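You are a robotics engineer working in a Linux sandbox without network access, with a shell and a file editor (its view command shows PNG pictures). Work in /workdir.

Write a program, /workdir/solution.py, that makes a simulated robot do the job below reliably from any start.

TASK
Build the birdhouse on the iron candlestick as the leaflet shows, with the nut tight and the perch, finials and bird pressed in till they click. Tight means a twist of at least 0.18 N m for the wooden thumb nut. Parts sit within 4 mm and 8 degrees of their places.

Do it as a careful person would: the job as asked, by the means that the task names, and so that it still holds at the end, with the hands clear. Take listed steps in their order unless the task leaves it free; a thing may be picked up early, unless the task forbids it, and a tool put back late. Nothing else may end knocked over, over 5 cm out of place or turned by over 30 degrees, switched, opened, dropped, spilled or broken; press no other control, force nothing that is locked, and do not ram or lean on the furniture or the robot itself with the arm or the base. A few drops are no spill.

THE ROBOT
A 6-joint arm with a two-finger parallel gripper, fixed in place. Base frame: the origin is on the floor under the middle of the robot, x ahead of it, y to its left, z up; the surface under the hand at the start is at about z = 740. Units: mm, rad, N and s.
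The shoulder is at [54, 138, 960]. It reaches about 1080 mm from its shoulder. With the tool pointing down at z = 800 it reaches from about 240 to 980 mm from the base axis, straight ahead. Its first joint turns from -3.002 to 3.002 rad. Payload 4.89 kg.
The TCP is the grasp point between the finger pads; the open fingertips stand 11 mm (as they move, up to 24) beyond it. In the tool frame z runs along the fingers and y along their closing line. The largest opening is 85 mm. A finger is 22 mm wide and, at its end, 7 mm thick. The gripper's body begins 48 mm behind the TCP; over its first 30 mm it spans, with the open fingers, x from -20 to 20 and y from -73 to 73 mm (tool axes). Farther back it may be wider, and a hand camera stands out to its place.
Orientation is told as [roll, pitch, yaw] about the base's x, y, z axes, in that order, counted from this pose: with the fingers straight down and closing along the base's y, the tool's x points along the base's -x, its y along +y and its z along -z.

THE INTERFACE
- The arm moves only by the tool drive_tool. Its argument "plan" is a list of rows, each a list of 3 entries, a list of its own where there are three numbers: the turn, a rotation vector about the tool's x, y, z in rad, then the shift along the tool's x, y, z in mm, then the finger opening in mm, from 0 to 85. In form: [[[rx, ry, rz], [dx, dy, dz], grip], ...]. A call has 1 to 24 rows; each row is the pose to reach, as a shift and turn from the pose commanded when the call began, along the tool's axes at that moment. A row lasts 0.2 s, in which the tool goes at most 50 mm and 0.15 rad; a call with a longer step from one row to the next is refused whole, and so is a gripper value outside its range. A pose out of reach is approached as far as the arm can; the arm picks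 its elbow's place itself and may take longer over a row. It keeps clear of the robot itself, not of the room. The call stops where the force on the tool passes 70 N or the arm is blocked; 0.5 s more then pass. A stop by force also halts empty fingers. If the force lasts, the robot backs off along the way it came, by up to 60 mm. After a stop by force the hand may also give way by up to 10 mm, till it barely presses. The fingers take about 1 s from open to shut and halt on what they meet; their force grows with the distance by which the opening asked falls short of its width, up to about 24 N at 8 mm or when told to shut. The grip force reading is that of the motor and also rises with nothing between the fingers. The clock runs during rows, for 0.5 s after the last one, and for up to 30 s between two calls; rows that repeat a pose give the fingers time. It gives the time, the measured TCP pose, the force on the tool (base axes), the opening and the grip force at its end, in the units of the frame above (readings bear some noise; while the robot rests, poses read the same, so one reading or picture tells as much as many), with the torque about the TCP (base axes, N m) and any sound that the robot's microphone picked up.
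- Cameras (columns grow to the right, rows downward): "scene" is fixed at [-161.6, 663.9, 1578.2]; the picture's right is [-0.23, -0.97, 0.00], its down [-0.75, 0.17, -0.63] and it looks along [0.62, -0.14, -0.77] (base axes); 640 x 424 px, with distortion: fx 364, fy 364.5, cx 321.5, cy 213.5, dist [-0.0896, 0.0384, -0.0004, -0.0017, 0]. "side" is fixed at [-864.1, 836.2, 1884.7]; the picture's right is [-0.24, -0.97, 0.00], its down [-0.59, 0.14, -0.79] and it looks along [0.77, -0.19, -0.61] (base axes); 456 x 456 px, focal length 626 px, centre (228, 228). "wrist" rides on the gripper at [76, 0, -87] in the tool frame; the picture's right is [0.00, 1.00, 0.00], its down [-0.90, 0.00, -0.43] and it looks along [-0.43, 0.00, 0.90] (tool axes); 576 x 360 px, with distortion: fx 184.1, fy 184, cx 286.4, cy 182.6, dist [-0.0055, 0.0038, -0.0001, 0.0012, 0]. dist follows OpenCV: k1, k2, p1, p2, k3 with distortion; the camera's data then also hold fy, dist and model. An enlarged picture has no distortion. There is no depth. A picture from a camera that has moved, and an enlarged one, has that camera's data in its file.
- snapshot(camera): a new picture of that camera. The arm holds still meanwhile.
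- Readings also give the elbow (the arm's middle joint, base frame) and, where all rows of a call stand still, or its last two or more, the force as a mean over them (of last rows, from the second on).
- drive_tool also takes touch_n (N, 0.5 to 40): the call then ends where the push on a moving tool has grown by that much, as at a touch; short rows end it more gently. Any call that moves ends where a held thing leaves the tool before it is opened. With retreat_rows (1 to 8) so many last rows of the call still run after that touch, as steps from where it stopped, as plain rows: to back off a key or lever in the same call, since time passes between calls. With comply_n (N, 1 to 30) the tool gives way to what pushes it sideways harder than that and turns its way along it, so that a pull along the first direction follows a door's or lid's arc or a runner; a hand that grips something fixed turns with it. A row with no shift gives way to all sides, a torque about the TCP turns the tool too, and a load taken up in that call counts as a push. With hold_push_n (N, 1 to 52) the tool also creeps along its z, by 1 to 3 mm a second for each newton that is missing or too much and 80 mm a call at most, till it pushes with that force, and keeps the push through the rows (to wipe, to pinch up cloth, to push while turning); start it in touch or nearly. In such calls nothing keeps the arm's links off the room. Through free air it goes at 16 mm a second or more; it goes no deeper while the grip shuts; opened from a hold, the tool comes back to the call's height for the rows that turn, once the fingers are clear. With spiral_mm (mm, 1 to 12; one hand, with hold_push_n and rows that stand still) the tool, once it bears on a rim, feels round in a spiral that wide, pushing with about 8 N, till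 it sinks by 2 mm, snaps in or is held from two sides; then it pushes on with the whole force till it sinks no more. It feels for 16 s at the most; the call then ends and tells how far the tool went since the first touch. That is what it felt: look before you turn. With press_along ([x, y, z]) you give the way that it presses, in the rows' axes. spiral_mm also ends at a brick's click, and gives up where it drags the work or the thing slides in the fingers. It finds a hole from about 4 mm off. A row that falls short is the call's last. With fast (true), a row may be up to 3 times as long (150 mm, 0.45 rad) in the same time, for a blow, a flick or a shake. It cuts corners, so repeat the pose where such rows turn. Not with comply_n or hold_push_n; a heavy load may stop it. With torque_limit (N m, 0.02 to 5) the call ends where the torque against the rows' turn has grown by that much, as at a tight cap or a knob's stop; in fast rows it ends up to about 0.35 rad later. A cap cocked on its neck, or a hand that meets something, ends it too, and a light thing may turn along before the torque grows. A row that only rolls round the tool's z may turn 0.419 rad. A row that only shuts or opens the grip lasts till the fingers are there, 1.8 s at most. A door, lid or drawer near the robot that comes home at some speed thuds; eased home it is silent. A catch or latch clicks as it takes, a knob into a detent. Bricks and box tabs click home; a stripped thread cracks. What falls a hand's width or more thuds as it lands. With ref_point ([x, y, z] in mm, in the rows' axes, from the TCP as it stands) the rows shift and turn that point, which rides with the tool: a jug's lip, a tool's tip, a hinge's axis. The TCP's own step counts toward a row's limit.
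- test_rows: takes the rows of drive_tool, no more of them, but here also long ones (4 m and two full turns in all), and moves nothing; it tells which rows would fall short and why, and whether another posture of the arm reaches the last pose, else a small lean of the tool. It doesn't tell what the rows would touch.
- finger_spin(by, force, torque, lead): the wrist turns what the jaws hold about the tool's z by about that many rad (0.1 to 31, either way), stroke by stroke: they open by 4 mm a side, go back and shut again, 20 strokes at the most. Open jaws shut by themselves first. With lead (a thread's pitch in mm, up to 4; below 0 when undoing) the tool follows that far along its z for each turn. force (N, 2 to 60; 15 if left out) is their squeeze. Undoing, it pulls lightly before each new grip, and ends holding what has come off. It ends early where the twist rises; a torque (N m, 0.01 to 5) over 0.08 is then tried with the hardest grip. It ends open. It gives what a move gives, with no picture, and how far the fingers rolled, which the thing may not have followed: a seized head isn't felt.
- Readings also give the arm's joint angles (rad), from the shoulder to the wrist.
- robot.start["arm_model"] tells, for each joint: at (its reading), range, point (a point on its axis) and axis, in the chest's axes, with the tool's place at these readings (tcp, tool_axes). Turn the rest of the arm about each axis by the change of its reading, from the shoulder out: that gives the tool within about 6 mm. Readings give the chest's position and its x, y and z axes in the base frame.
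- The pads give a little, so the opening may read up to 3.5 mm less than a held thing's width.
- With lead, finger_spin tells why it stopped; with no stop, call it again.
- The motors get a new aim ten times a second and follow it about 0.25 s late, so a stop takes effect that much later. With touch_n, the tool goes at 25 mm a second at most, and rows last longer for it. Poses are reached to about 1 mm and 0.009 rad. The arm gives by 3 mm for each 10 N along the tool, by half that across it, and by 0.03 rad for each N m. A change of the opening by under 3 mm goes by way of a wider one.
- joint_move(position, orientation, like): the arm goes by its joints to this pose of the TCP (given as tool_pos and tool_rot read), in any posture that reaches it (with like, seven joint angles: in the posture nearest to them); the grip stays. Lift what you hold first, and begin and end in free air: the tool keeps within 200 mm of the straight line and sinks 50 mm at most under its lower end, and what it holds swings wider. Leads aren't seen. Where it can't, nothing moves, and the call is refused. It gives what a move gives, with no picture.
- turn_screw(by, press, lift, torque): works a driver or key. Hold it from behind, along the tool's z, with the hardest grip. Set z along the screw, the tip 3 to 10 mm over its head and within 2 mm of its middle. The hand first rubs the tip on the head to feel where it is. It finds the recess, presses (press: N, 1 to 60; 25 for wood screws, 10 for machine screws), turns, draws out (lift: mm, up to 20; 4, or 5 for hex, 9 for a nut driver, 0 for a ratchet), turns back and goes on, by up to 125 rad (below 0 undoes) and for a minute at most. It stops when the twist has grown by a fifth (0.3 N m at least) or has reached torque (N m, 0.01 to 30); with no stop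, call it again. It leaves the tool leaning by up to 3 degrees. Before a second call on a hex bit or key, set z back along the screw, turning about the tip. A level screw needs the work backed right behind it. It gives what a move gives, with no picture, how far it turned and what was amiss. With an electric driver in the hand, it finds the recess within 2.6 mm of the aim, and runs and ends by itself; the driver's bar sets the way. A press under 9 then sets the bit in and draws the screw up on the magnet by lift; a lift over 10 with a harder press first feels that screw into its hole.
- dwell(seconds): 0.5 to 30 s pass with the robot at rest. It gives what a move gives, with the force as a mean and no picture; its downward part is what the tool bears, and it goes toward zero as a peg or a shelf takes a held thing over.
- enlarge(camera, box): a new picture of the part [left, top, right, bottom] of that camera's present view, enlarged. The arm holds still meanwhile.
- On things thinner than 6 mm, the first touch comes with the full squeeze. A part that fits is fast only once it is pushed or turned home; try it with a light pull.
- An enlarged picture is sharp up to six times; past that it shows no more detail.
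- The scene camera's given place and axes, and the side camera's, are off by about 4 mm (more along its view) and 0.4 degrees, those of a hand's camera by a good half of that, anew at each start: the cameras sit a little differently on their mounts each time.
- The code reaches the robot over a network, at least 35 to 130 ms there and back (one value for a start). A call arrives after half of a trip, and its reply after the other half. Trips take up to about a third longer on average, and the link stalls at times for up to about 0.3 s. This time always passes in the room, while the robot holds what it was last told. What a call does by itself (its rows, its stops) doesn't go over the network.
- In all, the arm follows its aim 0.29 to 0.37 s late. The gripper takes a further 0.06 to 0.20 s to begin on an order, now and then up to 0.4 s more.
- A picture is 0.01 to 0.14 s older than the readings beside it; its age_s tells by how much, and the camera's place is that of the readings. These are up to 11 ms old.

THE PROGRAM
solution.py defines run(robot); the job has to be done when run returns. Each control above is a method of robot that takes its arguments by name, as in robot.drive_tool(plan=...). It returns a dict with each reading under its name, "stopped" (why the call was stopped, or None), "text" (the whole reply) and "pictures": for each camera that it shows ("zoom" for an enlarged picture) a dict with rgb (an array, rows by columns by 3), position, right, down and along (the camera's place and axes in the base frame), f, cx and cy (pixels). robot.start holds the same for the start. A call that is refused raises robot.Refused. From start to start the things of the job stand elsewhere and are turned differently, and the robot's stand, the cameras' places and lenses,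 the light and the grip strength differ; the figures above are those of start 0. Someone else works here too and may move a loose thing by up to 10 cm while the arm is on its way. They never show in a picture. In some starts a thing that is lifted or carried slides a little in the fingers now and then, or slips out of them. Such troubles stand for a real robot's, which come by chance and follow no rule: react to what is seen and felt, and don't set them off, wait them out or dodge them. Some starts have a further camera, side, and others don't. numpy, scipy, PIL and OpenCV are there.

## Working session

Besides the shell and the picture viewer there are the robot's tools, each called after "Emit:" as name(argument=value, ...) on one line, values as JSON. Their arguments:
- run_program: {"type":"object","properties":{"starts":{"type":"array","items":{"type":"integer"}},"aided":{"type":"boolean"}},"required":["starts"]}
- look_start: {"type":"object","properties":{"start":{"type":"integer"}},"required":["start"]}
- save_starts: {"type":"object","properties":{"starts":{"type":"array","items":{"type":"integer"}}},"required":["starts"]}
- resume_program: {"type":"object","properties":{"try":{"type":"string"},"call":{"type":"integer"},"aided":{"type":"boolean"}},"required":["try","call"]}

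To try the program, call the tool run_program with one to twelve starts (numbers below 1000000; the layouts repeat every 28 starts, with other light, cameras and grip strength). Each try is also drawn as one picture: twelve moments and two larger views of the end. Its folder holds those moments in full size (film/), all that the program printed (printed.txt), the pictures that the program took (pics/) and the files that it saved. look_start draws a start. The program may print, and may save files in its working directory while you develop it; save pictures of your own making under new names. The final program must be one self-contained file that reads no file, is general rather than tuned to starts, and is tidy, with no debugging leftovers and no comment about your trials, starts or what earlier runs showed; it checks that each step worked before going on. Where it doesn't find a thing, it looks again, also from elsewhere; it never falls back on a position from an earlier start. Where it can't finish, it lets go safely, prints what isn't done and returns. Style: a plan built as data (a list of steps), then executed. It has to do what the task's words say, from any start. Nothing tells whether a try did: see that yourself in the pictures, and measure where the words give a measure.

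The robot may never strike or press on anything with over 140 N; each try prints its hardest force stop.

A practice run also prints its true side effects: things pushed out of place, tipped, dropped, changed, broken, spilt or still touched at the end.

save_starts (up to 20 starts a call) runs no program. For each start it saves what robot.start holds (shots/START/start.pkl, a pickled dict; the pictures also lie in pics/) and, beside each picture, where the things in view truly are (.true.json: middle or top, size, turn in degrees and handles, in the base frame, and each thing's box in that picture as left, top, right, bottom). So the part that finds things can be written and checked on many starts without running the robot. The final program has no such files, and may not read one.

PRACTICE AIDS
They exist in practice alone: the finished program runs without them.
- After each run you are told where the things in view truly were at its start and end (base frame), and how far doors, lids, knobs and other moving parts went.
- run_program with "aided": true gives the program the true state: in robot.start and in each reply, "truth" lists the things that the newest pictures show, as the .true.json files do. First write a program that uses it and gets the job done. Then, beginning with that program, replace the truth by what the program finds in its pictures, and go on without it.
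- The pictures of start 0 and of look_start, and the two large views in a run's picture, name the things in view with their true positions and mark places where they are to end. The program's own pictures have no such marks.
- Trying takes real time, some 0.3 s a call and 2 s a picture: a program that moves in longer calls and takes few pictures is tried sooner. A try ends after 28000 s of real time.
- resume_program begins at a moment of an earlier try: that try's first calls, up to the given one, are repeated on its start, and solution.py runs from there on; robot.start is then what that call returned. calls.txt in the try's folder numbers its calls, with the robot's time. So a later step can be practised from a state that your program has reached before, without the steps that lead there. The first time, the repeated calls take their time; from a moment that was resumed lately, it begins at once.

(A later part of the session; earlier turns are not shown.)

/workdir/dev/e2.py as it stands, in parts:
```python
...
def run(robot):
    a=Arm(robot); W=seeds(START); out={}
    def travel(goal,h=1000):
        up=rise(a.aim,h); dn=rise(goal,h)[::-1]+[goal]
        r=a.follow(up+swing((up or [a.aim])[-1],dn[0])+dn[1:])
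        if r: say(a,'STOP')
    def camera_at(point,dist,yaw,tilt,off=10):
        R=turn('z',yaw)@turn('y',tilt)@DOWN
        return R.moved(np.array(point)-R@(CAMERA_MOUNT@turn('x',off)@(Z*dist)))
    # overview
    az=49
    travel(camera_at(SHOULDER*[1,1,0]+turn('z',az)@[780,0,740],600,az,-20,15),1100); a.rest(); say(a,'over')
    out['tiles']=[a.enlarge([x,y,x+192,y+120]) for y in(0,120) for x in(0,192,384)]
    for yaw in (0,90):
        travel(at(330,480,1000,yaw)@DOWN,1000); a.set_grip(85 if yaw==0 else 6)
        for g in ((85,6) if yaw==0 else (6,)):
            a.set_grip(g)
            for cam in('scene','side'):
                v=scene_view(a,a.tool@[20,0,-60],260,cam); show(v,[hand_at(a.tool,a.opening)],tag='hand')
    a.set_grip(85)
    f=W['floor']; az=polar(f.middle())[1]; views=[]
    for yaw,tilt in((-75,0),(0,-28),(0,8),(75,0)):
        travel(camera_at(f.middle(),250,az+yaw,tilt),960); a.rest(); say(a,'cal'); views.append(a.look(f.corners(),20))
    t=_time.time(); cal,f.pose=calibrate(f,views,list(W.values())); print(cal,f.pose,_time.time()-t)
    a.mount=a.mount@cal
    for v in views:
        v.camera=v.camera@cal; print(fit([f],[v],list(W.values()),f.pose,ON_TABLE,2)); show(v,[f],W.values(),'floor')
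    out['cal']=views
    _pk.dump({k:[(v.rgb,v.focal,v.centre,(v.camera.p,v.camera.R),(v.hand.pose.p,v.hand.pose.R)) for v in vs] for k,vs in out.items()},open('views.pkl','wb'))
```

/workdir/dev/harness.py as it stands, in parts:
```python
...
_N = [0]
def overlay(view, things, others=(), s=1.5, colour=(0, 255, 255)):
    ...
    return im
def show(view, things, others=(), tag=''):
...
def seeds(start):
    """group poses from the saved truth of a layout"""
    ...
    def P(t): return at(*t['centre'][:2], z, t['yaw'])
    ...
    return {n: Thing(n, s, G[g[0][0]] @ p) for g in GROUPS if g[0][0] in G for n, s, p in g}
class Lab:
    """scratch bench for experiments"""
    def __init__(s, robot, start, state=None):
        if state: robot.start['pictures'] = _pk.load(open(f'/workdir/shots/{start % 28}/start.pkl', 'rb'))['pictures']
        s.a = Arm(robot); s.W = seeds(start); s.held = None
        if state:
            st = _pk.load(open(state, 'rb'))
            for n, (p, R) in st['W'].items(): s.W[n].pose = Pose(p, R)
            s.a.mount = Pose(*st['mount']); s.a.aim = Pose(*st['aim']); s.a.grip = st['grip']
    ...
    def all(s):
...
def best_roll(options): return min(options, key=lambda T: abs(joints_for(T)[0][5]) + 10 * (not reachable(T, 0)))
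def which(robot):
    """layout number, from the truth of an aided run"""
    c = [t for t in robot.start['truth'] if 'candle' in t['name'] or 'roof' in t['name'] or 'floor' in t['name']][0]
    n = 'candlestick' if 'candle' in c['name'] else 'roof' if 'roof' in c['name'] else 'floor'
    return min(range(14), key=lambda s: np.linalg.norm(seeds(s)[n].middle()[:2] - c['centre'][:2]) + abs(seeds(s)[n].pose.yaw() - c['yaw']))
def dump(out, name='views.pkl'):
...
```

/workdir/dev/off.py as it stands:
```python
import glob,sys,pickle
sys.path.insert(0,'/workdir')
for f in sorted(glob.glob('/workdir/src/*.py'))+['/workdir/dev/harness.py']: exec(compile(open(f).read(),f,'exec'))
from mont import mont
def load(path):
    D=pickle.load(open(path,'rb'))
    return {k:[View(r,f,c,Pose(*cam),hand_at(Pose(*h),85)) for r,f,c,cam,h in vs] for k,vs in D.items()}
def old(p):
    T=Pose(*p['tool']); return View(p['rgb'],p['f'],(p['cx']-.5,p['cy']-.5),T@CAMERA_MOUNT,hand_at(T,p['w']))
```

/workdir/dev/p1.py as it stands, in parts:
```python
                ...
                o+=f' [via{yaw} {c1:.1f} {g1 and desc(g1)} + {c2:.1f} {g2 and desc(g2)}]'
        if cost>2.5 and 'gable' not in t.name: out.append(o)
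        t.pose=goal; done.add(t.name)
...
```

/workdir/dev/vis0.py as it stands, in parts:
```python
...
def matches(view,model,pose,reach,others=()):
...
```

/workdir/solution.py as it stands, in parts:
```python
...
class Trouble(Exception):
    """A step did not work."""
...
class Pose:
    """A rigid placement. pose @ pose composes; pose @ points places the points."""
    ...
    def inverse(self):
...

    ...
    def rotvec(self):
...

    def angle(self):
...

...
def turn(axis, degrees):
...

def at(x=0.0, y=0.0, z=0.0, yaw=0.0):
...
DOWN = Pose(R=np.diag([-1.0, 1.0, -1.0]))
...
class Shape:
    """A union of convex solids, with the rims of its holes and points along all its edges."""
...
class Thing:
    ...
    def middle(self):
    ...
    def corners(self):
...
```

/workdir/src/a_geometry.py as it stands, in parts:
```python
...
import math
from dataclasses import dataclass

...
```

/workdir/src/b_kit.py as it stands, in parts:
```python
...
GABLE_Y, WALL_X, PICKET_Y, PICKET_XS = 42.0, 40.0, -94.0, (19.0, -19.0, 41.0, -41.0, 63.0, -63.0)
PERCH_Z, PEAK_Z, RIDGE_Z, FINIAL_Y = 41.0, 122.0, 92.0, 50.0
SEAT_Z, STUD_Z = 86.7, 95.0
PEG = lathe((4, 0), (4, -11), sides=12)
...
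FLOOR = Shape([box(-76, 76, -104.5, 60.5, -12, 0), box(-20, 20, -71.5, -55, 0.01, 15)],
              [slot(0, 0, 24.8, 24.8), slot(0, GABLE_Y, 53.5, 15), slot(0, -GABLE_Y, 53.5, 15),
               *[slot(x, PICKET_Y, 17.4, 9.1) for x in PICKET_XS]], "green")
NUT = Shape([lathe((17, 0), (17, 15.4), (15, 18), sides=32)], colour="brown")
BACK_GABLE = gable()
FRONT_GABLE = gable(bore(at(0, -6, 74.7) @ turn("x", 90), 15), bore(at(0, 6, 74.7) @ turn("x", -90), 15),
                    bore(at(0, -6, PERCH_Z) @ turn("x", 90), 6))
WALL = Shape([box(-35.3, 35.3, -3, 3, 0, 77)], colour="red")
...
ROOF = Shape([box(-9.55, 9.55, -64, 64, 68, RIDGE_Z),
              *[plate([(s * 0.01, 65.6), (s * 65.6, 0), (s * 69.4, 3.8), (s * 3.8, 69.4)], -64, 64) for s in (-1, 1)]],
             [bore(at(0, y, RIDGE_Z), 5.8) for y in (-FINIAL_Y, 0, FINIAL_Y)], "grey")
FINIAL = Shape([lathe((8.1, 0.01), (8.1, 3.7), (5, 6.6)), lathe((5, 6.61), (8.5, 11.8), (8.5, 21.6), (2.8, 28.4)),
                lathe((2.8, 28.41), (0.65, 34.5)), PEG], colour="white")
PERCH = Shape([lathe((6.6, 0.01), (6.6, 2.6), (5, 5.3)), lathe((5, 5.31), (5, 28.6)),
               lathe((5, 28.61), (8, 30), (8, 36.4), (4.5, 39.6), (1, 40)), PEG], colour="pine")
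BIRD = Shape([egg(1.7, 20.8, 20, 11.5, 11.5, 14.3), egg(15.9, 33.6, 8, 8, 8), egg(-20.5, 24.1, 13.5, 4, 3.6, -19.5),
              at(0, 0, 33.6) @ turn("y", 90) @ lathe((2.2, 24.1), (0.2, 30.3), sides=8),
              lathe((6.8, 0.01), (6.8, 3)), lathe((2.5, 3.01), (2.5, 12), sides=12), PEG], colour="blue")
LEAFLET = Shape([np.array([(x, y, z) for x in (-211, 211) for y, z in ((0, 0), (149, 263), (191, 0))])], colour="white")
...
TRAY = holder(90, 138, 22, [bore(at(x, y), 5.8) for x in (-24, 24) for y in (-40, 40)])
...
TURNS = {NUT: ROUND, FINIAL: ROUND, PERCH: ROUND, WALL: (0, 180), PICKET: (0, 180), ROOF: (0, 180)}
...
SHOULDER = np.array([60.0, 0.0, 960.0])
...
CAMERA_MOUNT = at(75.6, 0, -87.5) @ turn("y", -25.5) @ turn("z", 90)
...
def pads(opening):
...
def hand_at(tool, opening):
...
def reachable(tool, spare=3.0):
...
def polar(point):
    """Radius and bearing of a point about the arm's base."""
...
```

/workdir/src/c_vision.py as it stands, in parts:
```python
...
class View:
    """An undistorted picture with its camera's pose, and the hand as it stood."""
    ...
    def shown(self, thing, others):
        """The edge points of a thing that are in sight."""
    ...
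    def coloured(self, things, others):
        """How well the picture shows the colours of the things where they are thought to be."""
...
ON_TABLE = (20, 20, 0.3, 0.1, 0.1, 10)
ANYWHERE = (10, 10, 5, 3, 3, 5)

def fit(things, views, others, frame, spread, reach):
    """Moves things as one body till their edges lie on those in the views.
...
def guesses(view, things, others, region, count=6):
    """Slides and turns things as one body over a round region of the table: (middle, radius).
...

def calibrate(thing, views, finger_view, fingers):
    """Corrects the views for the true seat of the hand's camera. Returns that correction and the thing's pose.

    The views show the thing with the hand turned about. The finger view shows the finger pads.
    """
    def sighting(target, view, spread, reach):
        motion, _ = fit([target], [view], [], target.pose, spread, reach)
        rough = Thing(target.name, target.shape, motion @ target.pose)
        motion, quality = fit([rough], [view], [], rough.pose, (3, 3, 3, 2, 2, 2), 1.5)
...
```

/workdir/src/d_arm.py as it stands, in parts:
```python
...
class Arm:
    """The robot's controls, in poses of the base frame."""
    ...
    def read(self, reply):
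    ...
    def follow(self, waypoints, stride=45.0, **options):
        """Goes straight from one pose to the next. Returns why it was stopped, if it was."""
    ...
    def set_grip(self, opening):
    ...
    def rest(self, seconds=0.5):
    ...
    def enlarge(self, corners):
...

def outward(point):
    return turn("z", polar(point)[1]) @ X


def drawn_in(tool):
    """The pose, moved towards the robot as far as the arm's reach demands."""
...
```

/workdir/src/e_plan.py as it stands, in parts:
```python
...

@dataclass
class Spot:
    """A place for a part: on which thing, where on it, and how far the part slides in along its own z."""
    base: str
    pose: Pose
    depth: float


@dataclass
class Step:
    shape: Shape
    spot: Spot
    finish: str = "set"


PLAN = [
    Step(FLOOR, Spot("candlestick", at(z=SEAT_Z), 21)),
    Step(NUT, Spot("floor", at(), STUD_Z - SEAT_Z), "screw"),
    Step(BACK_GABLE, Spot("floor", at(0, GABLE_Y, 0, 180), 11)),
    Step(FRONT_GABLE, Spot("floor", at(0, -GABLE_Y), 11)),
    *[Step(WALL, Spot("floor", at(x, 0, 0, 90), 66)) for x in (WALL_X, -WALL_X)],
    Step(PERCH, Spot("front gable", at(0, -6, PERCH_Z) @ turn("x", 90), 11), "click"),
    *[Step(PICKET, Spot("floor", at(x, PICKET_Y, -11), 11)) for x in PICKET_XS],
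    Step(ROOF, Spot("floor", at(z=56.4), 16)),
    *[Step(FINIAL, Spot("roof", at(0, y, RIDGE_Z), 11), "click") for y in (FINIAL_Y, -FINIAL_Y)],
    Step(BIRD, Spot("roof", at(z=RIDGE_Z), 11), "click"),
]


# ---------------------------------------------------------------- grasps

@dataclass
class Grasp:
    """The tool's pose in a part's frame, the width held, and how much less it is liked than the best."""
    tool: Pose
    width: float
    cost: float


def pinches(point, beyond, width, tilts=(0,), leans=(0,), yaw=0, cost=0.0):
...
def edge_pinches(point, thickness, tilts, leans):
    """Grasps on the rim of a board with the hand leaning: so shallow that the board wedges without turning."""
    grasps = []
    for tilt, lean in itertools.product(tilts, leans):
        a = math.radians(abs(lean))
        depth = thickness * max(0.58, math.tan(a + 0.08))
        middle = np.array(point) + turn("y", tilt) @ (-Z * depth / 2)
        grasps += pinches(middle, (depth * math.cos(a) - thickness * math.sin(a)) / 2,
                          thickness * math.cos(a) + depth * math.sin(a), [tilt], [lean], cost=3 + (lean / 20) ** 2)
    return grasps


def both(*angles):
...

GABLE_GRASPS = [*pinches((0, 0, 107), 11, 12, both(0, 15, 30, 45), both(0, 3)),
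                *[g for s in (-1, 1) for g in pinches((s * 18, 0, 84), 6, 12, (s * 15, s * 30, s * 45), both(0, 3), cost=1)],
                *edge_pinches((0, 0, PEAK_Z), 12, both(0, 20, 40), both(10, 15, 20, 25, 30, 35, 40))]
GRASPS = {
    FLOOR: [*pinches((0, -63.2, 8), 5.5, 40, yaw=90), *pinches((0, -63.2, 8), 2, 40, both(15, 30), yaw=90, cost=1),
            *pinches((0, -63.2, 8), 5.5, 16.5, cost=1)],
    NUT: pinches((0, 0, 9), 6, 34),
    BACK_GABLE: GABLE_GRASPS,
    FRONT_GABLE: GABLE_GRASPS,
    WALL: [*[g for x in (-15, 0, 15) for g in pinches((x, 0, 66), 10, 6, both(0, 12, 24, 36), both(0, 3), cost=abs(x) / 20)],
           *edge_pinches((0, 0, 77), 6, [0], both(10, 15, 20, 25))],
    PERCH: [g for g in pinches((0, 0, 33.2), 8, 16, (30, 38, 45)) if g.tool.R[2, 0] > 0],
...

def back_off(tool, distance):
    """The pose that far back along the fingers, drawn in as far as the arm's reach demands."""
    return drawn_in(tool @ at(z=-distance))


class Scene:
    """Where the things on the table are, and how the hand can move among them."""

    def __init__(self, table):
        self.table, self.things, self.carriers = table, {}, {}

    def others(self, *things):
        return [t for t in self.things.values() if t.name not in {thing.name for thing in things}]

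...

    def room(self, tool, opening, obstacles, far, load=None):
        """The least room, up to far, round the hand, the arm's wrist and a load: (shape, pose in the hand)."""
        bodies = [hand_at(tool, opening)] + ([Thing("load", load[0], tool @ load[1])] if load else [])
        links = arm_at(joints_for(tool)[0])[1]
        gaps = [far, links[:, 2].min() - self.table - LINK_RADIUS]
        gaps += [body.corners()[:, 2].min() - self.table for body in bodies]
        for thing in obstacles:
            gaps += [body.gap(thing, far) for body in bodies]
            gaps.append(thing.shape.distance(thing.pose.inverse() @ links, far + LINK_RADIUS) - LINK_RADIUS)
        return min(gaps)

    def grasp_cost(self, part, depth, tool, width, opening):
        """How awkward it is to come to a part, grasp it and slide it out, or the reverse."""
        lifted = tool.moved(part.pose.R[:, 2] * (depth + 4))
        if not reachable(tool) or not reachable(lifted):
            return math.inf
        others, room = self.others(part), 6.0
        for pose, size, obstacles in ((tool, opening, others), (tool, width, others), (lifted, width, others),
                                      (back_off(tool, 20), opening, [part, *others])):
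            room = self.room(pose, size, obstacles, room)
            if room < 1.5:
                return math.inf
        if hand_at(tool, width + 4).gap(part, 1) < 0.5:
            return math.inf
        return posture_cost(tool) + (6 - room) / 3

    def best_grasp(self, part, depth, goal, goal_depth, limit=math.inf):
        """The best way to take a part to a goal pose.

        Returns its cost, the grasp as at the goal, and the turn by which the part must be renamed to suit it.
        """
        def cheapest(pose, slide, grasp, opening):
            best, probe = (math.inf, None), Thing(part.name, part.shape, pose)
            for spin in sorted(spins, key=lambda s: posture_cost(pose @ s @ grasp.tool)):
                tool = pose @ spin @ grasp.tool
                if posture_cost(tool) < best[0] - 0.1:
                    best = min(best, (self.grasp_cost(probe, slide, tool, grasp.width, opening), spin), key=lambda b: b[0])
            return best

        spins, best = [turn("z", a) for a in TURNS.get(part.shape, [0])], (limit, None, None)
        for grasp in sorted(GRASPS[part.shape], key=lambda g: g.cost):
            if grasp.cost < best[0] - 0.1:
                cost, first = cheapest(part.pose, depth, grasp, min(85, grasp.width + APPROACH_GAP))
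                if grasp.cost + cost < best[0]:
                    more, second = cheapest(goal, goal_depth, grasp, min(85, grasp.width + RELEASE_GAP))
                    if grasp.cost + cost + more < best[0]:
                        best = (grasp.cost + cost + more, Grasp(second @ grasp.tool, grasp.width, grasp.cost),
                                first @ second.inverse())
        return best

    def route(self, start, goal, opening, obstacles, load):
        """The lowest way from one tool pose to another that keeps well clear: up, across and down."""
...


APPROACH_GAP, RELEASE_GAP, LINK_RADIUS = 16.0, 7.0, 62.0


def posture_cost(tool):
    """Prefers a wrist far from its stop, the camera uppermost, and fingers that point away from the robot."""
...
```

```bash
cd /workdir && sed -i 's/, both(0, 3)//g; s/both(10, 15, 20, 25, 30, 35, 40)/both(5, 10, 15, 20, 25, 30, 35)/; s/both(10, 15, 20, 25))/both(5, 10, 15, 20, 25))/' src/e_plan.py && sed -i "s/if cost>2.5 and 'gable' not in t.name/if cost>2.5/" dev/p1.py && (timeout 500 python3 dev/p1.py 0 1 2 3 4 5 6 > /tmp/a.txt 2>&1 & timeout 500 python3 dev/p1.py 7 8 9 10 11 12 13 > /tmp/b.txt 2>&1; wait); cat /tmp/a.txt /tmp/b.txt
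```

```text
0 t4 picket 1: 5.3 off60 lean  0 w14 | picket 4: 4.2 off55 lean -0 w6
1 t3 back gable: NONE [via0 7.0 off20 lean-20 w14 + 1.5 off15 lean -0 w12] [via180 8.6 off32 lean-23 w14 + 1.5 off15 lean -0 w12] | front gable: 6.7 off20 lean-20 w14 | wall 2: 3.2 off24 lean  0 w6 | picket 1: 5.6 off60 lean -0 w14 | picket 4: 5.5 off60 lean -0 w14
2 t3 picket 1: 4.3 off55 lean  0 w6 | picket 2: NONE
3 t3 back gable: 6.1 off15 lean 15 w13 [via0 5.9 off15 lean 15 w13 + 1.0 off 0 lean  0 w12] [via180 6.1 off15 lean 15 w13 + 1.0 off 0 lean  0 w12] | front gable: 6.3 off25 lean-14 w13 | picket 1: 5.9 off60 lean  0 w14 | picket 4: 4.3 off55 lean  0 w6
4 t3 picket 1: 5.9 off60 lean  0 w14 | picket 4: 4.3 off55 lean -0 w6
5 t3 back gable: 3.8 off45 lean  0 w12 | picket 1: 5.8 off60 lean  0 w14 | picket 4: 4.2 off55 lean -0 w6
6 t4 back gable: 6.7 off25 lean-14 w13 [via0 6.6 off25 lean-14 w13 + 1.0 off 0 lean  0 w12] [via180 6.7 off25 lean-14 w13 + 0.9 off 0 lean  0 w12] | front gable: 8.5 off32 lean-23 w14 | picket 1: 4.0 off55 lean -0 w6 | picket 4: 5.4 off60 lean  0 w14
7 t4 back gable: 8.7 off32 lean 23 w14 [via0 8.3 off44 lean 15 w14 + 1.0 off 0 lean  0 w12] [via180 8.7 off32 lean 23 w14 + 0.9 off 0 lean  0 w12] | front gable: 6.9 off20 lean-20 w14 | picket 1: 5.4 off60 lean  0 w14 | picket 4: 4.5 off55 lean -0 w6
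8 t4 back gable: NONE [via0 3.6 off45 lean  0 w12 + inf None] [via180 inf None + 3.4 off45 lean -0 w12] | wall 2: 3.8 off 5 lean  5 w6 | wall 1: 5.6 off15 lean 15 w7 | picket 1: 4.0 off55 lean  0 w6 | picket 4: 4.4 off55 lean -0 w6
9 t3 back gable: 7.1 off41 lean  8 w13 [via0 7.3 off41 lean  8 w13 + 1.5 off15 lean  0 w12] [via180 7.2 off41 lean  8 w13 + 1.7 off15 lean  0 w12] | front gable: 5.2 off22 lean  9 w13 | picket 1: 5.2 off60 lean -0 w14 | picket 4: 4.3 off55 lean  0 w6
10 t4 back gable: 6.3 off25 lean-14 w13 [via0 5.2 off22 lean  9 w13 + 1.0 off 0 lean  0 w12] [via180 5.8 off15 lean 15 w13 + 0.9 off 0 lean  0 w12] | front gable: 4.9 off10 lean-10 w13 | picket 1: 5.4 off60 lean  0 w14 | picket 4: 5.3 off60 lean  0 w14
11 t3 picket 1: 4.5 off55 lean -0 w6 | picket 2: 5.9 off55 lean -0 w6
12 t3 picket 1: 4.3 off55 lean -0 w6 | picket 2: NONE
13 t4 back gable: NONE [via0 3.2 off45 lean  0 w12 + 1.1 off 0 lean  0 w12] [via180 inf None + 0.9 off 0 lean  0 w12] | picket 1: 5.4 off60 lean  0 w14 | picket 4: 5.4 off60 lean  0 w14 | picket 5: NONE
```

```bash
cd /workdir && python3 - <<'E'
p='src/e_plan.py'; s=open(p).read()
s=s.replace('''    """A place for a part: on which thing, where on it, and how far the part slides in along its own z."""
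    base: str
    pose: Pose
    depth: float
''','''    """A place for a part: on which thing (None: the table) and where on it.

    The part slides in by the depth along its own z, and may lean about its x by the play while it does.
    """
    base: str | None
    pose: Pose
    depth: float = 0.0
    play: float = 0.0
''')
s=s.replace("at(0, GABLE_Y, 0, 180), 11))","at(0, GABLE_Y, 0, 180), 11, 3))").replace("at(0, -GABLE_Y), 11))","at(0, -GABLE_Y), 11, 3))").replace("PICKET_Y, -11), 11))","PICKET_Y, -11), 11, 3))")
s=s.replace('''    Step(BIRD, Spot("roof", at(z=RIDGE_Z), 11), "click"),
]
''','''    Step(BIRD, Spot("roof", at(z=RIDGE_Z), 11), "click"),
]

# Where each part stands in its rack or tray.
HOMES = {name: Spot(group[0][0], pose, 14 if shape is WALL else 11, 0 if group[0][1] is TRAY else 3)
         for group in GROUPS for name, shape, pose in group[1:]}
''')
a=s.index('class Scene:'); b=s.index('    def room(')
s=s[:a]+'''@dataclass
class Move:
    """How to take a part to a spot. The spin renames the part's symmetry; the leans use the play at either end."""
    cost: float
    spot: Spot = None
    grasp: Grasp = None
    spin: Pose = None
    pick_lean: Pose = None
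    put_lean: Pose = None


class Scene:
    """Where the things on the table are, and how the hand can move among them."""

    def __init__(self, table):
        self.table, self.things, self.spots = table, {}, dict(HOMES)

    def others(self, *things):
        return [t for t in self.things.values() if t.name not in {thing.name for thing in things}]

    def spot_of(self, part):
        return self.spots.get(part.name) or Spot(None, part.pose)

    def carrier(self, thing):
        base = self.spot_of(thing).base
        return self.carrier(self.things[base]) if base else thing

    def group(self, thing):
        """All that stands together with a thing, the carrier first."""
        carrier = self.carrier(thing)
        return [carrier] + [t for t in self.others(carrier) if self.carrier(t) is carrier]

    def pose_of(self, spot):
        return self.things[spot.base].pose @ spot.pose if spot.base else spot.pose

'''+s[b:]
a=s.index('    def best_grasp('); b=s.index('    def route(')
s=s[:a]+'''    def best_end(self, part, pose, spot, grasp, gap):
        """The cheapest way to have a grasp on a part at one end of a move: (cost, spin, lean)."""
        ways = [(posture_cost(pose @ lean @ spin @ grasp.tool) + lean.angle() / 5, spin, lean)
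                for spin in (turn("z", a) for a in TURNS.get(part.shape, [0]))
                for lean in (turn("x", a) for a in both(0, spot.play))]
        best = (math.inf, None, None)
        for cost, spin, lean in sorted(ways, key=lambda way: way[0]):
            if cost < best[0] - 0.1:
                cost += self.crowding(Thing(part.name, part.shape, pose @ lean), spot.depth,
                                      pose @ lean @ spin @ grasp.tool, grasp.width, min(85, grasp.width + gap))
                best = min(best, (cost, spin, lean), key=lambda way: way[0])
        return best

    def best_move(self, part, source, spot, limit=math.inf):
        """The best way, if any costs less than the limit, to take a part from the source spot to another."""
        best = Move(limit)
        for grasp in sorted(GRASPS[part.shape], key=lambda g: g.cost):
            if grasp.cost < best.cost - 0.1:
                pick, first, pick_lean = self.best_end(part, part.pose, source, grasp, APPROACH_GAP)
                if grasp.cost + pick < best.cost:
                    put, second, put_lean = self.best_end(part, self.pose_of(spot), spot, grasp, RELEASE_GAP)
                    if grasp.cost + pick + put < best.cost:
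                        spin = first @ second.inverse()
                        best = Move(grasp.cost + pick + put, spot, Grasp(second @ grasp.tool, grasp.width, grasp.cost),
                                    spin, spin.inverse() @ pick_lean @ spin, put_lean)
        return best if best.grasp else Move(math.inf)

    def stations(self, part):
        """Vacant spots where a part can stand while the hand changes its grasp."""
        kinds = {FRONT_GABLE, BACK_GABLE} if part.shape in (FRONT_GABLE, BACK_GABLE) else {part.shape}
        spots = [spot for name, spot in HOMES.items() if self.things[name].shape in kinds]
        if len(kinds) > 1:
            spots += [step.spot for step in PLAN if step.shape in kinds]
            spots += [Spot(s.base, s.pose @ at(yaw=180), s.depth, s.play) for s in spots]
        return [spot for spot in spots
                if all(np.linalg.norm(t.pose.p - self.pose_of(spot).p) > 10 for t in self.things.values())]

    def next_move(self, part, spot):
        """The move that takes a part to a spot, or to a station on the way where that is better."""
        source = self.spot_of(part)
        best = self.best_move(part, source, spot)
        total = best.cost
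        for station in self.stations(part) if total > REGRASP_COST else ():
            first = self.best_move(part, source, station, total - REGRASP_COST)
            if first.grasp:
                waiting = Thing(part.name, part.shape, self.pose_of(station))
                second = self.best_move(waiting, station, spot, total - REGRASP_COST - first.cost)
                if second.grasp:
                    best, total = first, first.cost + second.cost + REGRASP_COST
        if not best.grasp:
            raise Trouble(f"the hand cannot get at the {part.name}")
        return best

'''+s[b:]
s=s.replace('''    def grasp_cost(self, part, depth, tool, width, opening):
        """How awkward it is to come to a part, grasp it and slide it out, or the reverse."""''','''    def crowding(self, part, depth, tool, width, opening):
        """How cramped it is to come to a part, grasp it and slide it out, or the reverse."""''')
s=s.replace("        return posture_cost(tool) + (6 - room) / 3\n","        return (6 - room) / 3\n")
s=s.replace("APPROACH_GAP, RELEASE_GAP, LINK_RADIUS = 16.0, 7.0, 62.0\n\n\n","")
s=s.replace("def back_off(","APPROACH_GAP, RELEASE_GAP, LINK_RADIUS, REGRASP_COST = 16.0, 7.0, 62.0, 6.0\n\n\ndef back_off(")
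i=s.index('def posture_cost'); pc=s[i:]; s=s[:i].rstrip()+'\n\n\n'
s=s.replace('@dataclass\nclass Move:',pc+'\n\n@dataclass\nclass Move:')
open(p,'w').write(s)

p='src/d_arm.py'; s=open(p).read()
s=s.replace('''

def outward(''','''
    def panorama(self):
        """A sharp picture of all that the hand's camera sees before the fingers, put together from six."""
        wide = self.robot.start["pictures"]["wrist"]
        size = np.array(wide["rgb"].shape[1::-1]) // 3
        rgb, centre = np.zeros((6 * size[1] - 8, 9 * size[0] - 12, 3), np.uint8), 3 * np.array([wide["cx"], wide["cy"]]) - 8
        for corner in itertools.product(range(3), range(2)):
            tile = self.enlarge(np.r_[corner * size, corner * size + size])
            scale = 3 * wide["f"] / tile.focal
            cv2.warpAffine(tile.rgb, np.c_[np.eye(2) * scale, centre - scale * tile.centre], rgb.shape[1::-1], rgb,
                           cv2.INTER_LINEAR, cv2.BORDER_TRANSPARENT)
        return View(rgb, 3 * wide["f"], centre, tile.camera, tile.hand)


def viewpoint(point, distance, yaw, tilt=0.0, above=10.0, aside=0.0):
    """The tool pose that has a point at a distance from the camera, so far above and beside its axis."""
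    attitude = turn("z", yaw) @ turn("y", tilt) @ DOWN
    return attitude.moved(point - attitude @ CAMERA_MOUNT @ turn("x", above) @ turn("y", aside) @ (Z * distance))


def outward(''',1)
open(p,'w').write(s)
E
cat > src/f_build.py <<'E'
# ---------------------------------------------------------------- building

class Dropped(Trouble):
    """The part has left the fingers."""


SURE, FAIR = 0.45, 0.28
OVERVIEWS = ((0, 750), (0, 600), (18, 700), (-18, 700), (10, 880), (-10, 880))
NUDGES = ((0, 0), (0, 0), (1.3, 0), (-1.3, 0), (0, 1.3), (0, -1.3), (2.6, 0), (-2.6, 0), (0, 2.6), (0, -2.6))


class Builder:
    def __init__(self, robot):
        self.robot, self.arm, self.scene = robot, Arm(robot), Scene(TABLE_Z)
        self.held, self.in_hand, self.held_width, self.built = None, None, 0.0, []
        camera = robot.start["pictures"]["scene"]
        position, along = np.array(camera["position"]), np.array(camera["along"])
        self.bearing = polar(position + along * (TABLE_Z - position[2]) / along[2])[1]

    # -- going about

    def go(self, poses, stride, **options):
        """Follows the poses, minding the part in the hand. Returns whether the hand was stopped."""
        stopped = self.arm.follow(poses, stride, **options)
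        if self.held:
            self.held.pose = self.arm.tool @ self.in_hand
            if self.arm.opening < max(2, self.held_width - 5):
                raise Dropped(f"the {self.held.name} slipped out")
        return bool(stopped)

    def travel(self, goal):
        load = self.held and (self.held.shape, self.in_hand)
        obstacles = self.scene.others(self.held) if self.held else self.scene.others()
        for leg in self.scene.route(self.arm.aim, goal, max(self.arm.opening, self.arm.grip), obstacles, load):
            if leg and self.go(leg, 30 if self.held else 45):
                raise Trouble("the hand was stopped on its way")

    def table_point(self, radius, aside=0.0):
        return at(*SHOULDER[:2], self.scene.table, self.bearing + aside) @ (X * radius)

    # -- finding things

    def look(self, things, margin=12.0):
        self.arm.rest()
        return self.arm.look(np.concatenate([t.corners() for t in things]), margin)

    def overview(self, aside, radius):
        self.travel(viewpoint(self.table_point(radius, aside), 660, self.bearing + aside, -20, 15))
        self.arm.rest()
        return self.arm.panorama()

    def match(self, things, view, spread, reach, start=Pose(), frame=None):
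        """Fits things to a view from a first guess at their motion. Returns how well they fit, and the motion."""
        def moved(motion):
            return [Thing(t.name, t.shape, motion @ t.pose) for t in things]

        others = self.scene.others(*things)
        motion, quality = fit(moved(start), [view], others, start @ (frame or things[0].pose), spread, reach)
        return quality * math.sqrt(view.coloured(moved(motion @ start), others)), motion @ start

    def adopt(self, things, matches, least=FAIR):
        """Moves the things as the best of the matches says, if that is good enough."""
        score, motion = max(matches, key=lambda m: m[0], default=(0, None))
        if score >= least:
            for thing in things:
                thing.pose = motion @ thing.pose
        return score >= least

    def search(self, things, view, region, least=FAIR):
        trials = guesses(view, things, self.scene.others(*things), region)
        return self.adopt(things, [self.match(things, view, ROUGHLY_ON_TABLE, 5, m) for m in trials], least)

    def survey(self):
        """Finds the kit on the table."""
        missing = [[Thing(name, shape, at(z=TABLE_Z) @ pose) for name, shape, pose in group] for group in GROUPS]
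        for number, (aside, radius) in enumerate(OVERVIEWS):
            view = self.overview(aside, radius)
            for group in list(missing):
                region = (self.table_point(800), 520)
                if group[0].shape is LEAFLET and "wall rack" in self.scene.things:
                    region = (self.scene.things["wall rack"].pose.p + 150 * outward(region[0]), 250)
                if self.search(group, view, region):
                    self.scene.things.update({t.name: t for t in group})
                    missing.remove(group)
            if not missing:
                return view
        raise Trouble("could not find the " + ", ".join(group[0].name for group in missing))

    def calibrate(self, overview):
        """Learns how the camera sits on the hand, and the table's height, from several views of the floor."""
        floor, views = self.scene.things["floor"], []
        for yaw, tilt, aside in (-70, 0, -20), (0, -28, 0), (0, 0, 25), (70, 0, 20):
            self.travel(viewpoint(floor.middle(), 270, polar(floor.pose.p)[1] + yaw, tilt, 10, aside))
            views.append(self.look([floor], 20))
        fingers = Thing("hand", Shape(pads(self.arm.opening)), self.arm.tool)
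        correction, floor.pose = calibrate(floor, views, self.arm.look(fingers.corners(), 8), fingers)
        self.arm.mount, overview.camera = self.arm.mount @ correction, overview.camera @ correction
        rise = floor.corners()[:, 2].min() - self.scene.table
        self.scene.table += rise
        for group in GROUPS[1:]:
            things = [self.scene.things[name] for name, _, _ in group]
            level = at(*things[0].pose.p[:2], self.scene.table, things[0].pose.yaw())
            for thing, (_, _, pose) in zip(things, group):
                thing.pose = level @ pose
            self.adopt(things, [self.match(things, overview, ON_TABLE, 7)])

    def locate(self, thing, reach=8):
        """Makes sure of where a thing and all that stands with it are. Returns whether they are where they were."""
        things, before = self.scene.group(thing), thing.corners()
        view = self.look(things, 20)
        first = self.match(things, view, ON_TABLE, reach)
        if not self.adopt(things, [first], SURE):
            region = (things[0].pose.p, things[0].shape.radius + 130)
            trials = guesses(view, things, self.scene.others(*things), region)
            if not self.adopt(things, [first, *(self.match(things, view, ON_TABLE, 5, m) for m in trials)]):
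                if not any(self.search(things, self.overview(*place), region) for place in OVERVIEWS):
                    raise Trouble(f"the {things[0].name} is not to be found")
                return False
        return abs(thing.corners() - before).max() < 20

    def inspect(self):
        """Finds how the part sits in the fingers."""
        part, frame = self.held, self.arm.tool @ at(z=15)
        view = self.look([part])
        frame, part.pose = self.arm.tool @ at(z=15), self.arm.tool @ self.in_hand
        steady = self.match([part], view, (0.4, 0.4, 0.3, 1, 1, 1), 1.5, frame=frame)
        slid = self.match([part], view, (4, 1, 4, 3, 8, 3), 6, frame=frame)
        if not self.adopt([part], [steady, (slid[0] - 0.08, slid[1])]):
            raise Trouble(f"the {part.name} cannot be made out in the fingers")
        self.in_hand = self.arm.tool.inverse() @ part.pose

    def vantage(self, things, tool):
        """The tool pose if the things show from it; else one nearby from which the load hides less of them."""
        def seen(pose):
            view = View(self.robot.start["pictures"]["wrist"]["rgb"], wide["f"], (wide["cx"], wide["cy"]),
                        pose @ self.arm.mount, hand_at(pose, self.arm.opening))
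            others = [*self.scene.others(self.held), Thing("load", self.held.shape, pose @ self.in_hand)]
            return sum(t.shape.weight[view.shown(t, others)].sum() for t in things)

        wide, centre = self.robot.start["pictures"]["wrist"], things[0].pose.p * (1, 1, 0)
        poses = [at(*centre, yaw) @ Pose(-centre) @ tool @ at(x, y, -30) for yaw in (0, 90, 180, 270)
                 for x, y in ((-90, 0), (-140, 0), (-90, 70), (-90, -70))]
        poses = [pose for pose in poses if reachable(pose, 10) and self.scene.room(
            pose, self.arm.opening, self.scene.others(self.held), 20, (self.held.shape, self.in_hand)) >= 20]
        return max([tool, *poses], key=lambda pose: seen(pose) * (2 if pose is tool else 1))

    # -- handling parts

    def pick(self, part, move):
        """Grasps a part and draws it out of its spot."""
        arm, grasp, depth = self.arm, move.grasp, self.scene.spot_of(part).depth

        def tool():
            return part.pose @ move.pick_lean @ grasp.tool

        part.pose = part.pose @ move.spin
        arm.grip = min(85, grasp.width + APPROACH_GAP)
        self.travel(back_off(tool(), 65))
        if not self.locate(part):
            raise Trouble(f"the {part.name} has been moved")
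        self.go([back_off(tool(), 40), back_off(tool(), 18)], 20)
        blocked = self.go([tool()], 5, touch_n=6)
        if not blocked:
            planned = tool()
            blocked = not self.adopt([part], [self.match([part], self.look([part]), (1.5, 1.5, 0.3, 2, 1, 1.5), 3)])
            blocked = blocked or np.linalg.norm(tool().p - planned.p) > 5
        for _ in range(3):
            if not blocked and np.linalg.norm(tool().p - arm.tool.p) > 1:
                self.go([tool()], 5)
        if not blocked:
            arm.set_grip(0)
        if blocked or not -4.5 < arm.opening - grasp.width < 2.5:
            self.withdraw(min(85, grasp.width + APPROACH_GAP))
            raise Trouble(f"the {part.name} could not be grasped")
        slip = (tool().inverse() @ arm.tool).p * (1, 0, 1)
        self.held, self.in_hand, self.held_width = part, (grasp.tool @ Pose(slip)).inverse(), arm.opening
        self.scene.spots[part.name] = None
        way = (part.pose @ move.pick_lean).R[:, 2] if depth else Z
        self.go([arm.aim.moved(way * (depth + 4)), drawn_in(arm.aim.moved(way * (depth + 4) + Z * 8))], 6)

    def withdraw(self, opening, distance=60):
        self.held = None
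        self.arm.set_grip(opening)
        self.go([back_off(self.arm.aim, d) for d in (20, distance)], 15)

    def line_up(self, move):
        """Carries the part to just before its spot, and makes sure of both."""
        spot = move.spot
        base = self.scene.things[spot.base]

        def hover():
            return drawn_in(self.scene.pose_of(spot) @ move.put_lean @ at(z=spot.depth + 14) @ self.in_hand.inverse())

        for _ in range(3):
            pose = hover()
            lookout = self.vantage(self.scene.group(base), pose) if self.held.shape in (FLOOR, ROOF) else pose
            self.travel(lookout)
            if self.locate(base, 4):
                break
        else:
            raise Trouble(f"the {base.name} does not stay put")
        if base.shape in (FRONT_GABLE, ROOF):
            self.adopt([base], [self.match([base], self.look([base]), (1, 1, 0.3, 1.5, 0.5, 1), 2)], SURE)
        if lookout is not pose:
            self.travel(hover())
        self.inspect()

    def depth_left(self, goal):
        return (goal.inverse() @ self.held.pose).p[2]

    def insert(self, move):
        """Slides the part into its spot by touch, trying again a little aside where it lands on the rim."""
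        goal, depth = self.scene.pose_of(move.spot) @ move.put_lean, move.spot.depth
        for nudge in NUDGES:
            def tool(height):
                return goal @ at(*nudge, height) @ self.in_hand.inverse()

            self.go([tool(depth + 3)], 8)
            self.go([tool(-2)], 2 if depth < 30 else 4, touch_n=6)
            if self.depth_left(goal) < max(2, depth - 4 if self.held.shape in (PERCH, FINIAL, BIRD) else 0):
                return goal
            self.go([self.arm.aim.moved(goal.R[:, 2] * (depth + 4 - self.depth_left(goal)))], 6)
            self.inspect()
        raise Trouble(f"the {self.held.name} does not go in")

    def set(self, move):
        self.insert(move)

    def screw(self, move):
        """Sets the nut on the stud and spins it tight."""
        goal = self.scene.pose_of(move.spot)
        stud = goal @ at(z=move.spot.depth)
        tool = (stud @ move.grasp.tool).moved(stud.p - stud @ move.grasp.tool @ self.in_hand.p)
        self.go([tool.moved(Z * 4)], 8)
        self.go([tool.moved(-Z * 4)], 2, touch_n=4)
        nut, self.held = self.held, None
        for _ in range(5):
            self.arm.read(self.robot.finger_spin(by=31, force=15, torque=0.25, lead=1.25))
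            self.arm.aim, self.arm.grip = self.arm.tool, self.arm.opening
            if self.arm.reply["stopped"]:
                break
        nut.pose = goal
        if "torque" not in (self.arm.reply["stopped"] or "") or (goal.inverse() @ self.arm.tool @ self.in_hand).p[2] > 3:
            raise Trouble("the nut does not come tight")

    def click(self, move):
        """Sets a peg in its hole and presses till it clicks."""
        goal = self.insert(move)
        for force in 12, 20, 30:
            self.go([self.arm.aim.moved(-goal.R[:, 2] * (self.depth_left(goal) + 0.3 * force))], 1, touch_n=force)
            if "click" in str(self.arm.reply.get("heard")):
                return
        raise Trouble(f"the {self.held.name} does not click")

    def check(self, part, spot):
        """Looks whether the part sits in its spot."""
        goal = part.pose = self.scene.pose_of(spot)
        self.scene.spots[part.name] = spot
        spread = (2, 2, 1, 0.1, 0.1, 0.1) if part.shape is NUT else (2, 2, 1, 2, 2, 2)
        found = self.adopt([part], [self.match([part], self.look([part]), spread, 3)])
        error = goal.inverse() @ part.pose
        if not found or np.linalg.norm(error @ part.shape.middle - part.shape.middle) > 3.5 or error.angle() > 7:
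            raise Trouble(f"the {part.name} does not sit right")

    def do(self, step):
        scene = self.scene
        if step.shape is FLOOR:
            self.face_robot(scene.things[step.spot.base])
        part = min((t for t in scene.things.values() if t.shape is step.shape and t not in self.built),
                   key=lambda t: polar(t.pose.p)[0])
        for _ in range(6):
            move = scene.next_move(part, step.spot)
            try:
                self.pick(part, move)
            except Dropped:
                raise
            except Trouble:
                continue
            self.line_up(move)
            getattr(self, step.finish if move.spot is step.spot else "set")(move)
            self.withdraw(min(85, max(self.arm.grip, move.grasp.width + RELEASE_GAP)))
            self.check(part, move.spot)
            if move.spot is step.spot:
                self.built.append(part)
                return
        raise Trouble(f"the {part.name} could not be put in place")

    def face_robot(self, candlestick):
        """Of the four ways that the house can sit on the square boss, chooses the one with its front to the robot."""
        candlestick.pose = max((candlestick.pose @ at(yaw=a) for a in (0, 90, 180, 270)),
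                               key=lambda pose: pose.R[:, 1] @ outward(pose.p))


def run(robot):
    builder = Builder(robot)
    builder.calibrate(builder.survey())
    for step in PLAN:
        builder.do(step)
E
python3 - <<'E'
p='/workdir/src/c_vision.py'; s=open(p).read()
s=s.replace("ANYWHERE = (10, 10, 5, 3, 3, 5)","ROUGHLY_ON_TABLE = (20, 20, 3, 0.5, 0.5, 10)")
open(p,'w').write(s)
p='/workdir/src/b_kit.py'; s=open(p).read()
s=s.replace("SEAT_Z, STUD_Z = 86.7, 95.0","TABLE_Z, SEAT_Z, STUD_Z = 740.0, 86.7, 95.0")
open(p,'w').write(s)
E
cat > dev/log.py <<'E'


# ---- dev logging
import traceback as _tb, sys as _sys
_LOG = open('log.txt', 'w'); _CALLS = [0]; _T0 = _time.time()
def log(*a): print(*a, file=_LOG, flush=True)
class Spy:
    def __init__(s, r): s.r, s.start, s.Refused = r, r.start, r.Refused
    def __getattr__(s, n):
        def call(**k):
            d = getattr(s.r, n)(**k); _CALLS[0] += 1
            if n not in ('enlarge', 'dwell') or d.get('heard'):
                o = {a: b for a, b in k.items() if a != 'plan'}
                log(f"    #{_CALLS[0]} t{d['time_s']} {n[:5]} {len(k.get('plan', []))} {o or ''} p{d['tool_pos']} F{d['force']} w{d['grip_width']}", (d['stopped'] or '')[:60], d.get('heard') or '', d['text'][-330:] if 'spiral_mm' in k else '')
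            return d
        return call
def _pp(P): return ' '.join('%.1f' % v for v in P.p) + ' / ' + ' '.join('%.1f' % v for v in np.degrees(P.rotvec()))
def _wrap(cls, name, before=None, after=None):
    f = getattr(cls, name)
    def g(self, *a, **k):
        c = before(self, *a, **k) if before else None
        try: r = f(self, *a, **k)
        except Trouble as e:
            if not getattr(e, 'told', 0): e.told = 1; log('  !!', name, type(e).__name__, e); print(f'#{_CALLS[0]}', name, type(e).__name__, e)
            raise
        if after: after(self, r, c, *a, **k)
        return r
    setattr(cls, name, g)
_LAST = {}
def _m(self, r, c, things, view, *a, **k): _LAST['view'] = view
_wrap(Builder, 'match', after=_m)
def _ab(self, things, matches, least=FAIR): return things[0].pose
def _aa(self, r, c, things, matches, least=FAIR):
    v = _LAST.get('view')
    if v is not None and v.rgb.shape[1] < 1000: show(v, things, self.scene.others(*things), _sys._getframe(2).f_code.co_name + '_' + things[0].name + ('' if r else '_FAIL'))
    log(f'  v{_N[0]} {_sys._getframe(2).f_code.co_name} {things[0].name}', 'ok' if r else 'FAIL', ' '.join('%.2f' % m[0] for m in matches[:8]), '|', _pp(c.inverse() @ things[0].pose))
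_wrap(Builder, 'adopt', _ab, _aa)
_VIEWS = []
def _la(self, r, c, *a, **k):
    _pk.dump((r.rgb, r.focal, r.centre, (r.camera.p, r.camera.R), (r.hand.pose.p, r.hand.pose.R), self.arm.opening, _state(self)), open(f'w{_CALLS[0]:04d}.pkl', 'wb'))
def _state(b):
    t = lambda P: (P.p, P.R)
    return dict(W={n: t(x.pose) for n, x in b.scene.things.items()}, spots={n: s and (s.base, t(s.pose), s.depth, s.play) for n, s in b.scene.spots.items()}, table=b.scene.table, mount=t(b.arm.mount), aim=t(b.arm.aim), grip=b.arm.grip,
                held=b.held and b.held.name, in_hand=b.in_hand and t(b.in_hand), width=b.held_width, built=[x.name for x in b.built], bearing=b.bearing)
def restore(b, st):
    shapes = {n: s for g in GROUPS for n, s, p in g}
    b.scene.things = {n: Thing(n, shapes[n], Pose(*p)) for n, p in st['W'].items()}
    b.scene.spots = {n: s and Spot(s[0], Pose(*s[1]), *s[2:]) for n, s in st['spots'].items()}
    b.scene.table, b.arm.mount, b.arm.aim, b.arm.grip, b.bearing = st['table'], Pose(*st['mount']), Pose(*st['aim']), st['grip'], st['bearing']
    b.held, b.in_hand, b.held_width, b.built = st['held'] and b.scene.things[st['held']], st['in_hand'] and Pose(*st['in_hand']), st['width'], [b.scene.things[n] for n in st['built']]
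_wrap(Builder, 'look', after=_la); _wrap(Builder, 'overview', after=_la)
def _sv(self, r, c): cv2.imwrite('survey.jpg', overlay(r, self.scene.others(), s=1)[::-1, ::-1])
_wrap(Builder, 'survey', after=_sv)
_wrap(Builder, 'calibrate', after=lambda self, r, c, *a: log('  mount', _pp(CAMERA_MOUNT.inverse() @ self.arm.mount), 'table %.1f' % self.scene.table))
def _pb(self, part, move):
    z, y = move.grasp.tool.R[:, 2], move.grasp.tool.R[:, 1]
    log(f'PICK {part.name} -> {move.spot.base} cost {move.cost:.1f} off {math.degrees(math.acos(-z[2])):.0f} lean {math.degrees(math.asin(y[2])):.0f} w{move.grasp.width:.0f} play {move.pick_lean.angle():.0f} {move.put_lean.angle():.0f} real {_time.time() - _T0:.0f}')
_wrap(Builder, 'pick', _pb)
for _n in ('line_up', 'set', 'screw', 'click', 'check', 'travel', 'inspect'): _wrap(Builder, _n)
_wrap(Builder, 'depth_left', after=lambda self, r, c, goal: log('  left', _pp(goal.inverse() @ self.held.pose)))
def _db(self, step): _pk.dump(_state(self), open(f'step{PLAN.index(step):02d}_{_CALLS[0]}.pkl', 'wb')); log('STEP', PLAN.index(step), 'call', _CALLS[0])
_wrap(Builder, 'do', _db)
_run = run
def run(robot):
    try: _run(Spy(robot))
    except Trouble as e: print('GAVE UP', e)
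    except Exception: print(_tb.format_exc()[-700:])
    print('calls', _CALLS[0], 'real %.0f' % (_time.time() - _T0))
E
python3 - <<'E'
p='/workdir/dev/harness.py'; s=open(p).read()
a=s.index('class Lab:'); b=s.index('def which(')
s=s[:a]+s[b:]
open(p,'w').write(s)
E
cat mk.sh; cat > mk.sh <<'E'
#!/bin/sh
cd /workdir; cat src/*.py dev/harness.py dev/log.py "$@" > solution.py && python3 -m py_compile solution.py
E
./mk.sh; cat > dev/p1.py <<'E'
exec(open('/workdir/dev/off.py').read())
def desc(m):
    g=m.grasp; z=g.tool.R[:,2]; y=g.tool.R[:,1]
    return '%.1f off%.0f lean%.0f w%.0f play%.0f,%.0f'%(m.cost,math.degrees(math.acos(-z[2])),math.degrees(math.asin(y[2])),g.width,m.pick_lean.angle(),m.put_lean.angle())
for s in map(int,sys.argv[1:]):
    S=Scene(740.4); S.things=seeds(s); Builder.face_robot(None,S.things['candlestick'])
    done=set(); out=[]; t0=_time.time()
    for st in PLAN:
        t=min([t for t in S.things.values() if t.shape is st.shape and t.name not in done],key=lambda t:polar(t.pose.p)[0])
        for k in range(3):
            try: m=S.next_move(t,st.spot)
            except Trouble: out.append(t.name+' NONE'); break
            if m.cost>3 or m.spot is not st.spot: out.append(f'{t.name}{"" if m.spot is st.spot else " via "+m.spot.base}: '+desc(m))
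            t.pose=S.pose_of(m.spot); S.spots[t.name]=m.spot
            if m.spot is st.spot: break
        t.pose=S.pose_of(st.spot); done.add(t.name)
    print(s,'t%.0f'%(_time.time()-t0),' | '.join(out),flush=True)
E
(timeout 500 python3 dev/p1.py 0 1 2 3 4 5 6 > /tmp/a.txt 2>&1 & timeout 500 python3 dev/p1.py 7 8 9 10 11 12 13 > /tmp/b.txt 2>&1; wait); cat /tmp/a.txt /tmp/b.txt
```

```text
#!/bin/sh
cat src/*.py dev/harness.py "$@" > solution.py
0 t6 picket 1: 3.5 off35 lean0 w6 play0,3 | picket 4: 3.5 off35 lean-0 w6 play0,3
1 t6 back gable via floor: 6.7 off15 lean-15 w13 play3,0 | front gable: 6.2 off15 lean-15 w13 play3,0 | picket 1: 3.4 off35 lean0 w6 play0,3 | picket 4: 3.6 off35 lean0 w6 play0,3
2 t5 picket 1: 3.5 off35 lean-0 w6 play0,3 | picket 2: 3.6 off35 lean-0 w6 play0,3
3 t5 back gable: 5.9 off10 lean10 w13 play3,0 | front gable: 6.2 off15 lean15 w13 play3,0 | picket 1: 3.4 off35 lean0 w6 play0,3 | picket 4: 3.5 off35 lean-0 w6 play0,3
4 t5 picket 1: 3.3 off35 lean0 w6 play0,3 | picket 4: 3.5 off35 lean-0 w6 play0,3
5 t6 back gable: 3.8 off45 lean0 w12 play0,0 | picket 1: 3.3 off35 lean0 w6 play0,3 | picket 4: 3.4 off35 lean-0 w6 play0,3
6 t5 back gable: 6.6 off15 lean15 w13 play3,0 | front gable: 8.0 off28 lean-19 w14 play3,0 | picket 1: 3.4 off35 lean-0 w6 play0,3 | picket 4: 3.6 off35 lean0 w6 play0,3
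7 t5 back gable: 8.1 off28 lean19 w14 play3,0 | front gable: 6.6 off15 lean-15 w13 play3,0 | picket 1: 3.4 off35 lean0 w6 play0,3 | picket 4: 3.6 off35 lean-0 w6 play0,3
8 t6 back gable via floor: 3.6 off45 lean0 w12 play0,0 | picket 1: 3.4 off35 lean-0 w6 play0,3 | picket 4: 3.6 off35 lean-0 w6 play0,3
9 t5 back gable: 7.1 off41 lean8 w13 play0,0 | front gable: 3.9 off30 lean0 w12 play3,3 | picket 1: 3.6 off35 lean0 w6 play0,3 | picket 4: 3.6 off35 lean0 w6 play0,3
10 t5 back gable: 5.9 off22 lean-9 w13 play3,0 | front gable: 4.9 off10 lean-10 w13 play0,0 | picket 1: 3.4 off35 lean0 w6 play0,3 | picket 4: 3.6 off35 lean0 w6 play0,3
11 t5 picket 1: 3.5 off35 lean0 w6 play0,3 | picket 2: 3.7 off35 lean0 w6 play0,3
12 t5 picket 1: 3.5 off35 lean-0 w6 play0,3 | picket 2: 3.6 off35 lean0 w6 play0,3
13 t6 back gable via floor: 2.8 off30 lean0 w12 play3,0 | picket 1: 3.4 off35 lean0 w6 play0,3 | picket 4: 4.7 off50 lean-0 w14 play0,3
```

```bash
cd /workdir && python3 - <<'E'
p='src/e_plan.py'; s=open(p).read()
s=s.replace('''    """The tool's pose in a part's frame, the width held, and how much less it is liked than the best."""
    tool: Pose
    width: float
    cost: float
''','''    """The tool's pose in a part's frame, the width held, and how much less it is liked than the best."""
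    tool: Pose
    width: float
    cost: float
    shallow: bool = False
''')
s=s.replace("    return grasps\n","    return [replace(grasp, shallow=True) for grasp in grasps]\n")
s=s.replace("both(0, spot.play))]","both(0, 0 if grasp.shallow else spot.play))]")
s=s.replace("Grasp(second @ grasp.tool, grasp.width, grasp.cost),","replace(grasp, tool=second @ grasp.tool),")
open(p,'w').write(s)
p='src/a_geometry.py'; s=open(p).read()
s=s.replace("import dataclass","import dataclass, replace")
open(p,'w').write(s)
E
./mk.sh
```

```text
(no output)
```

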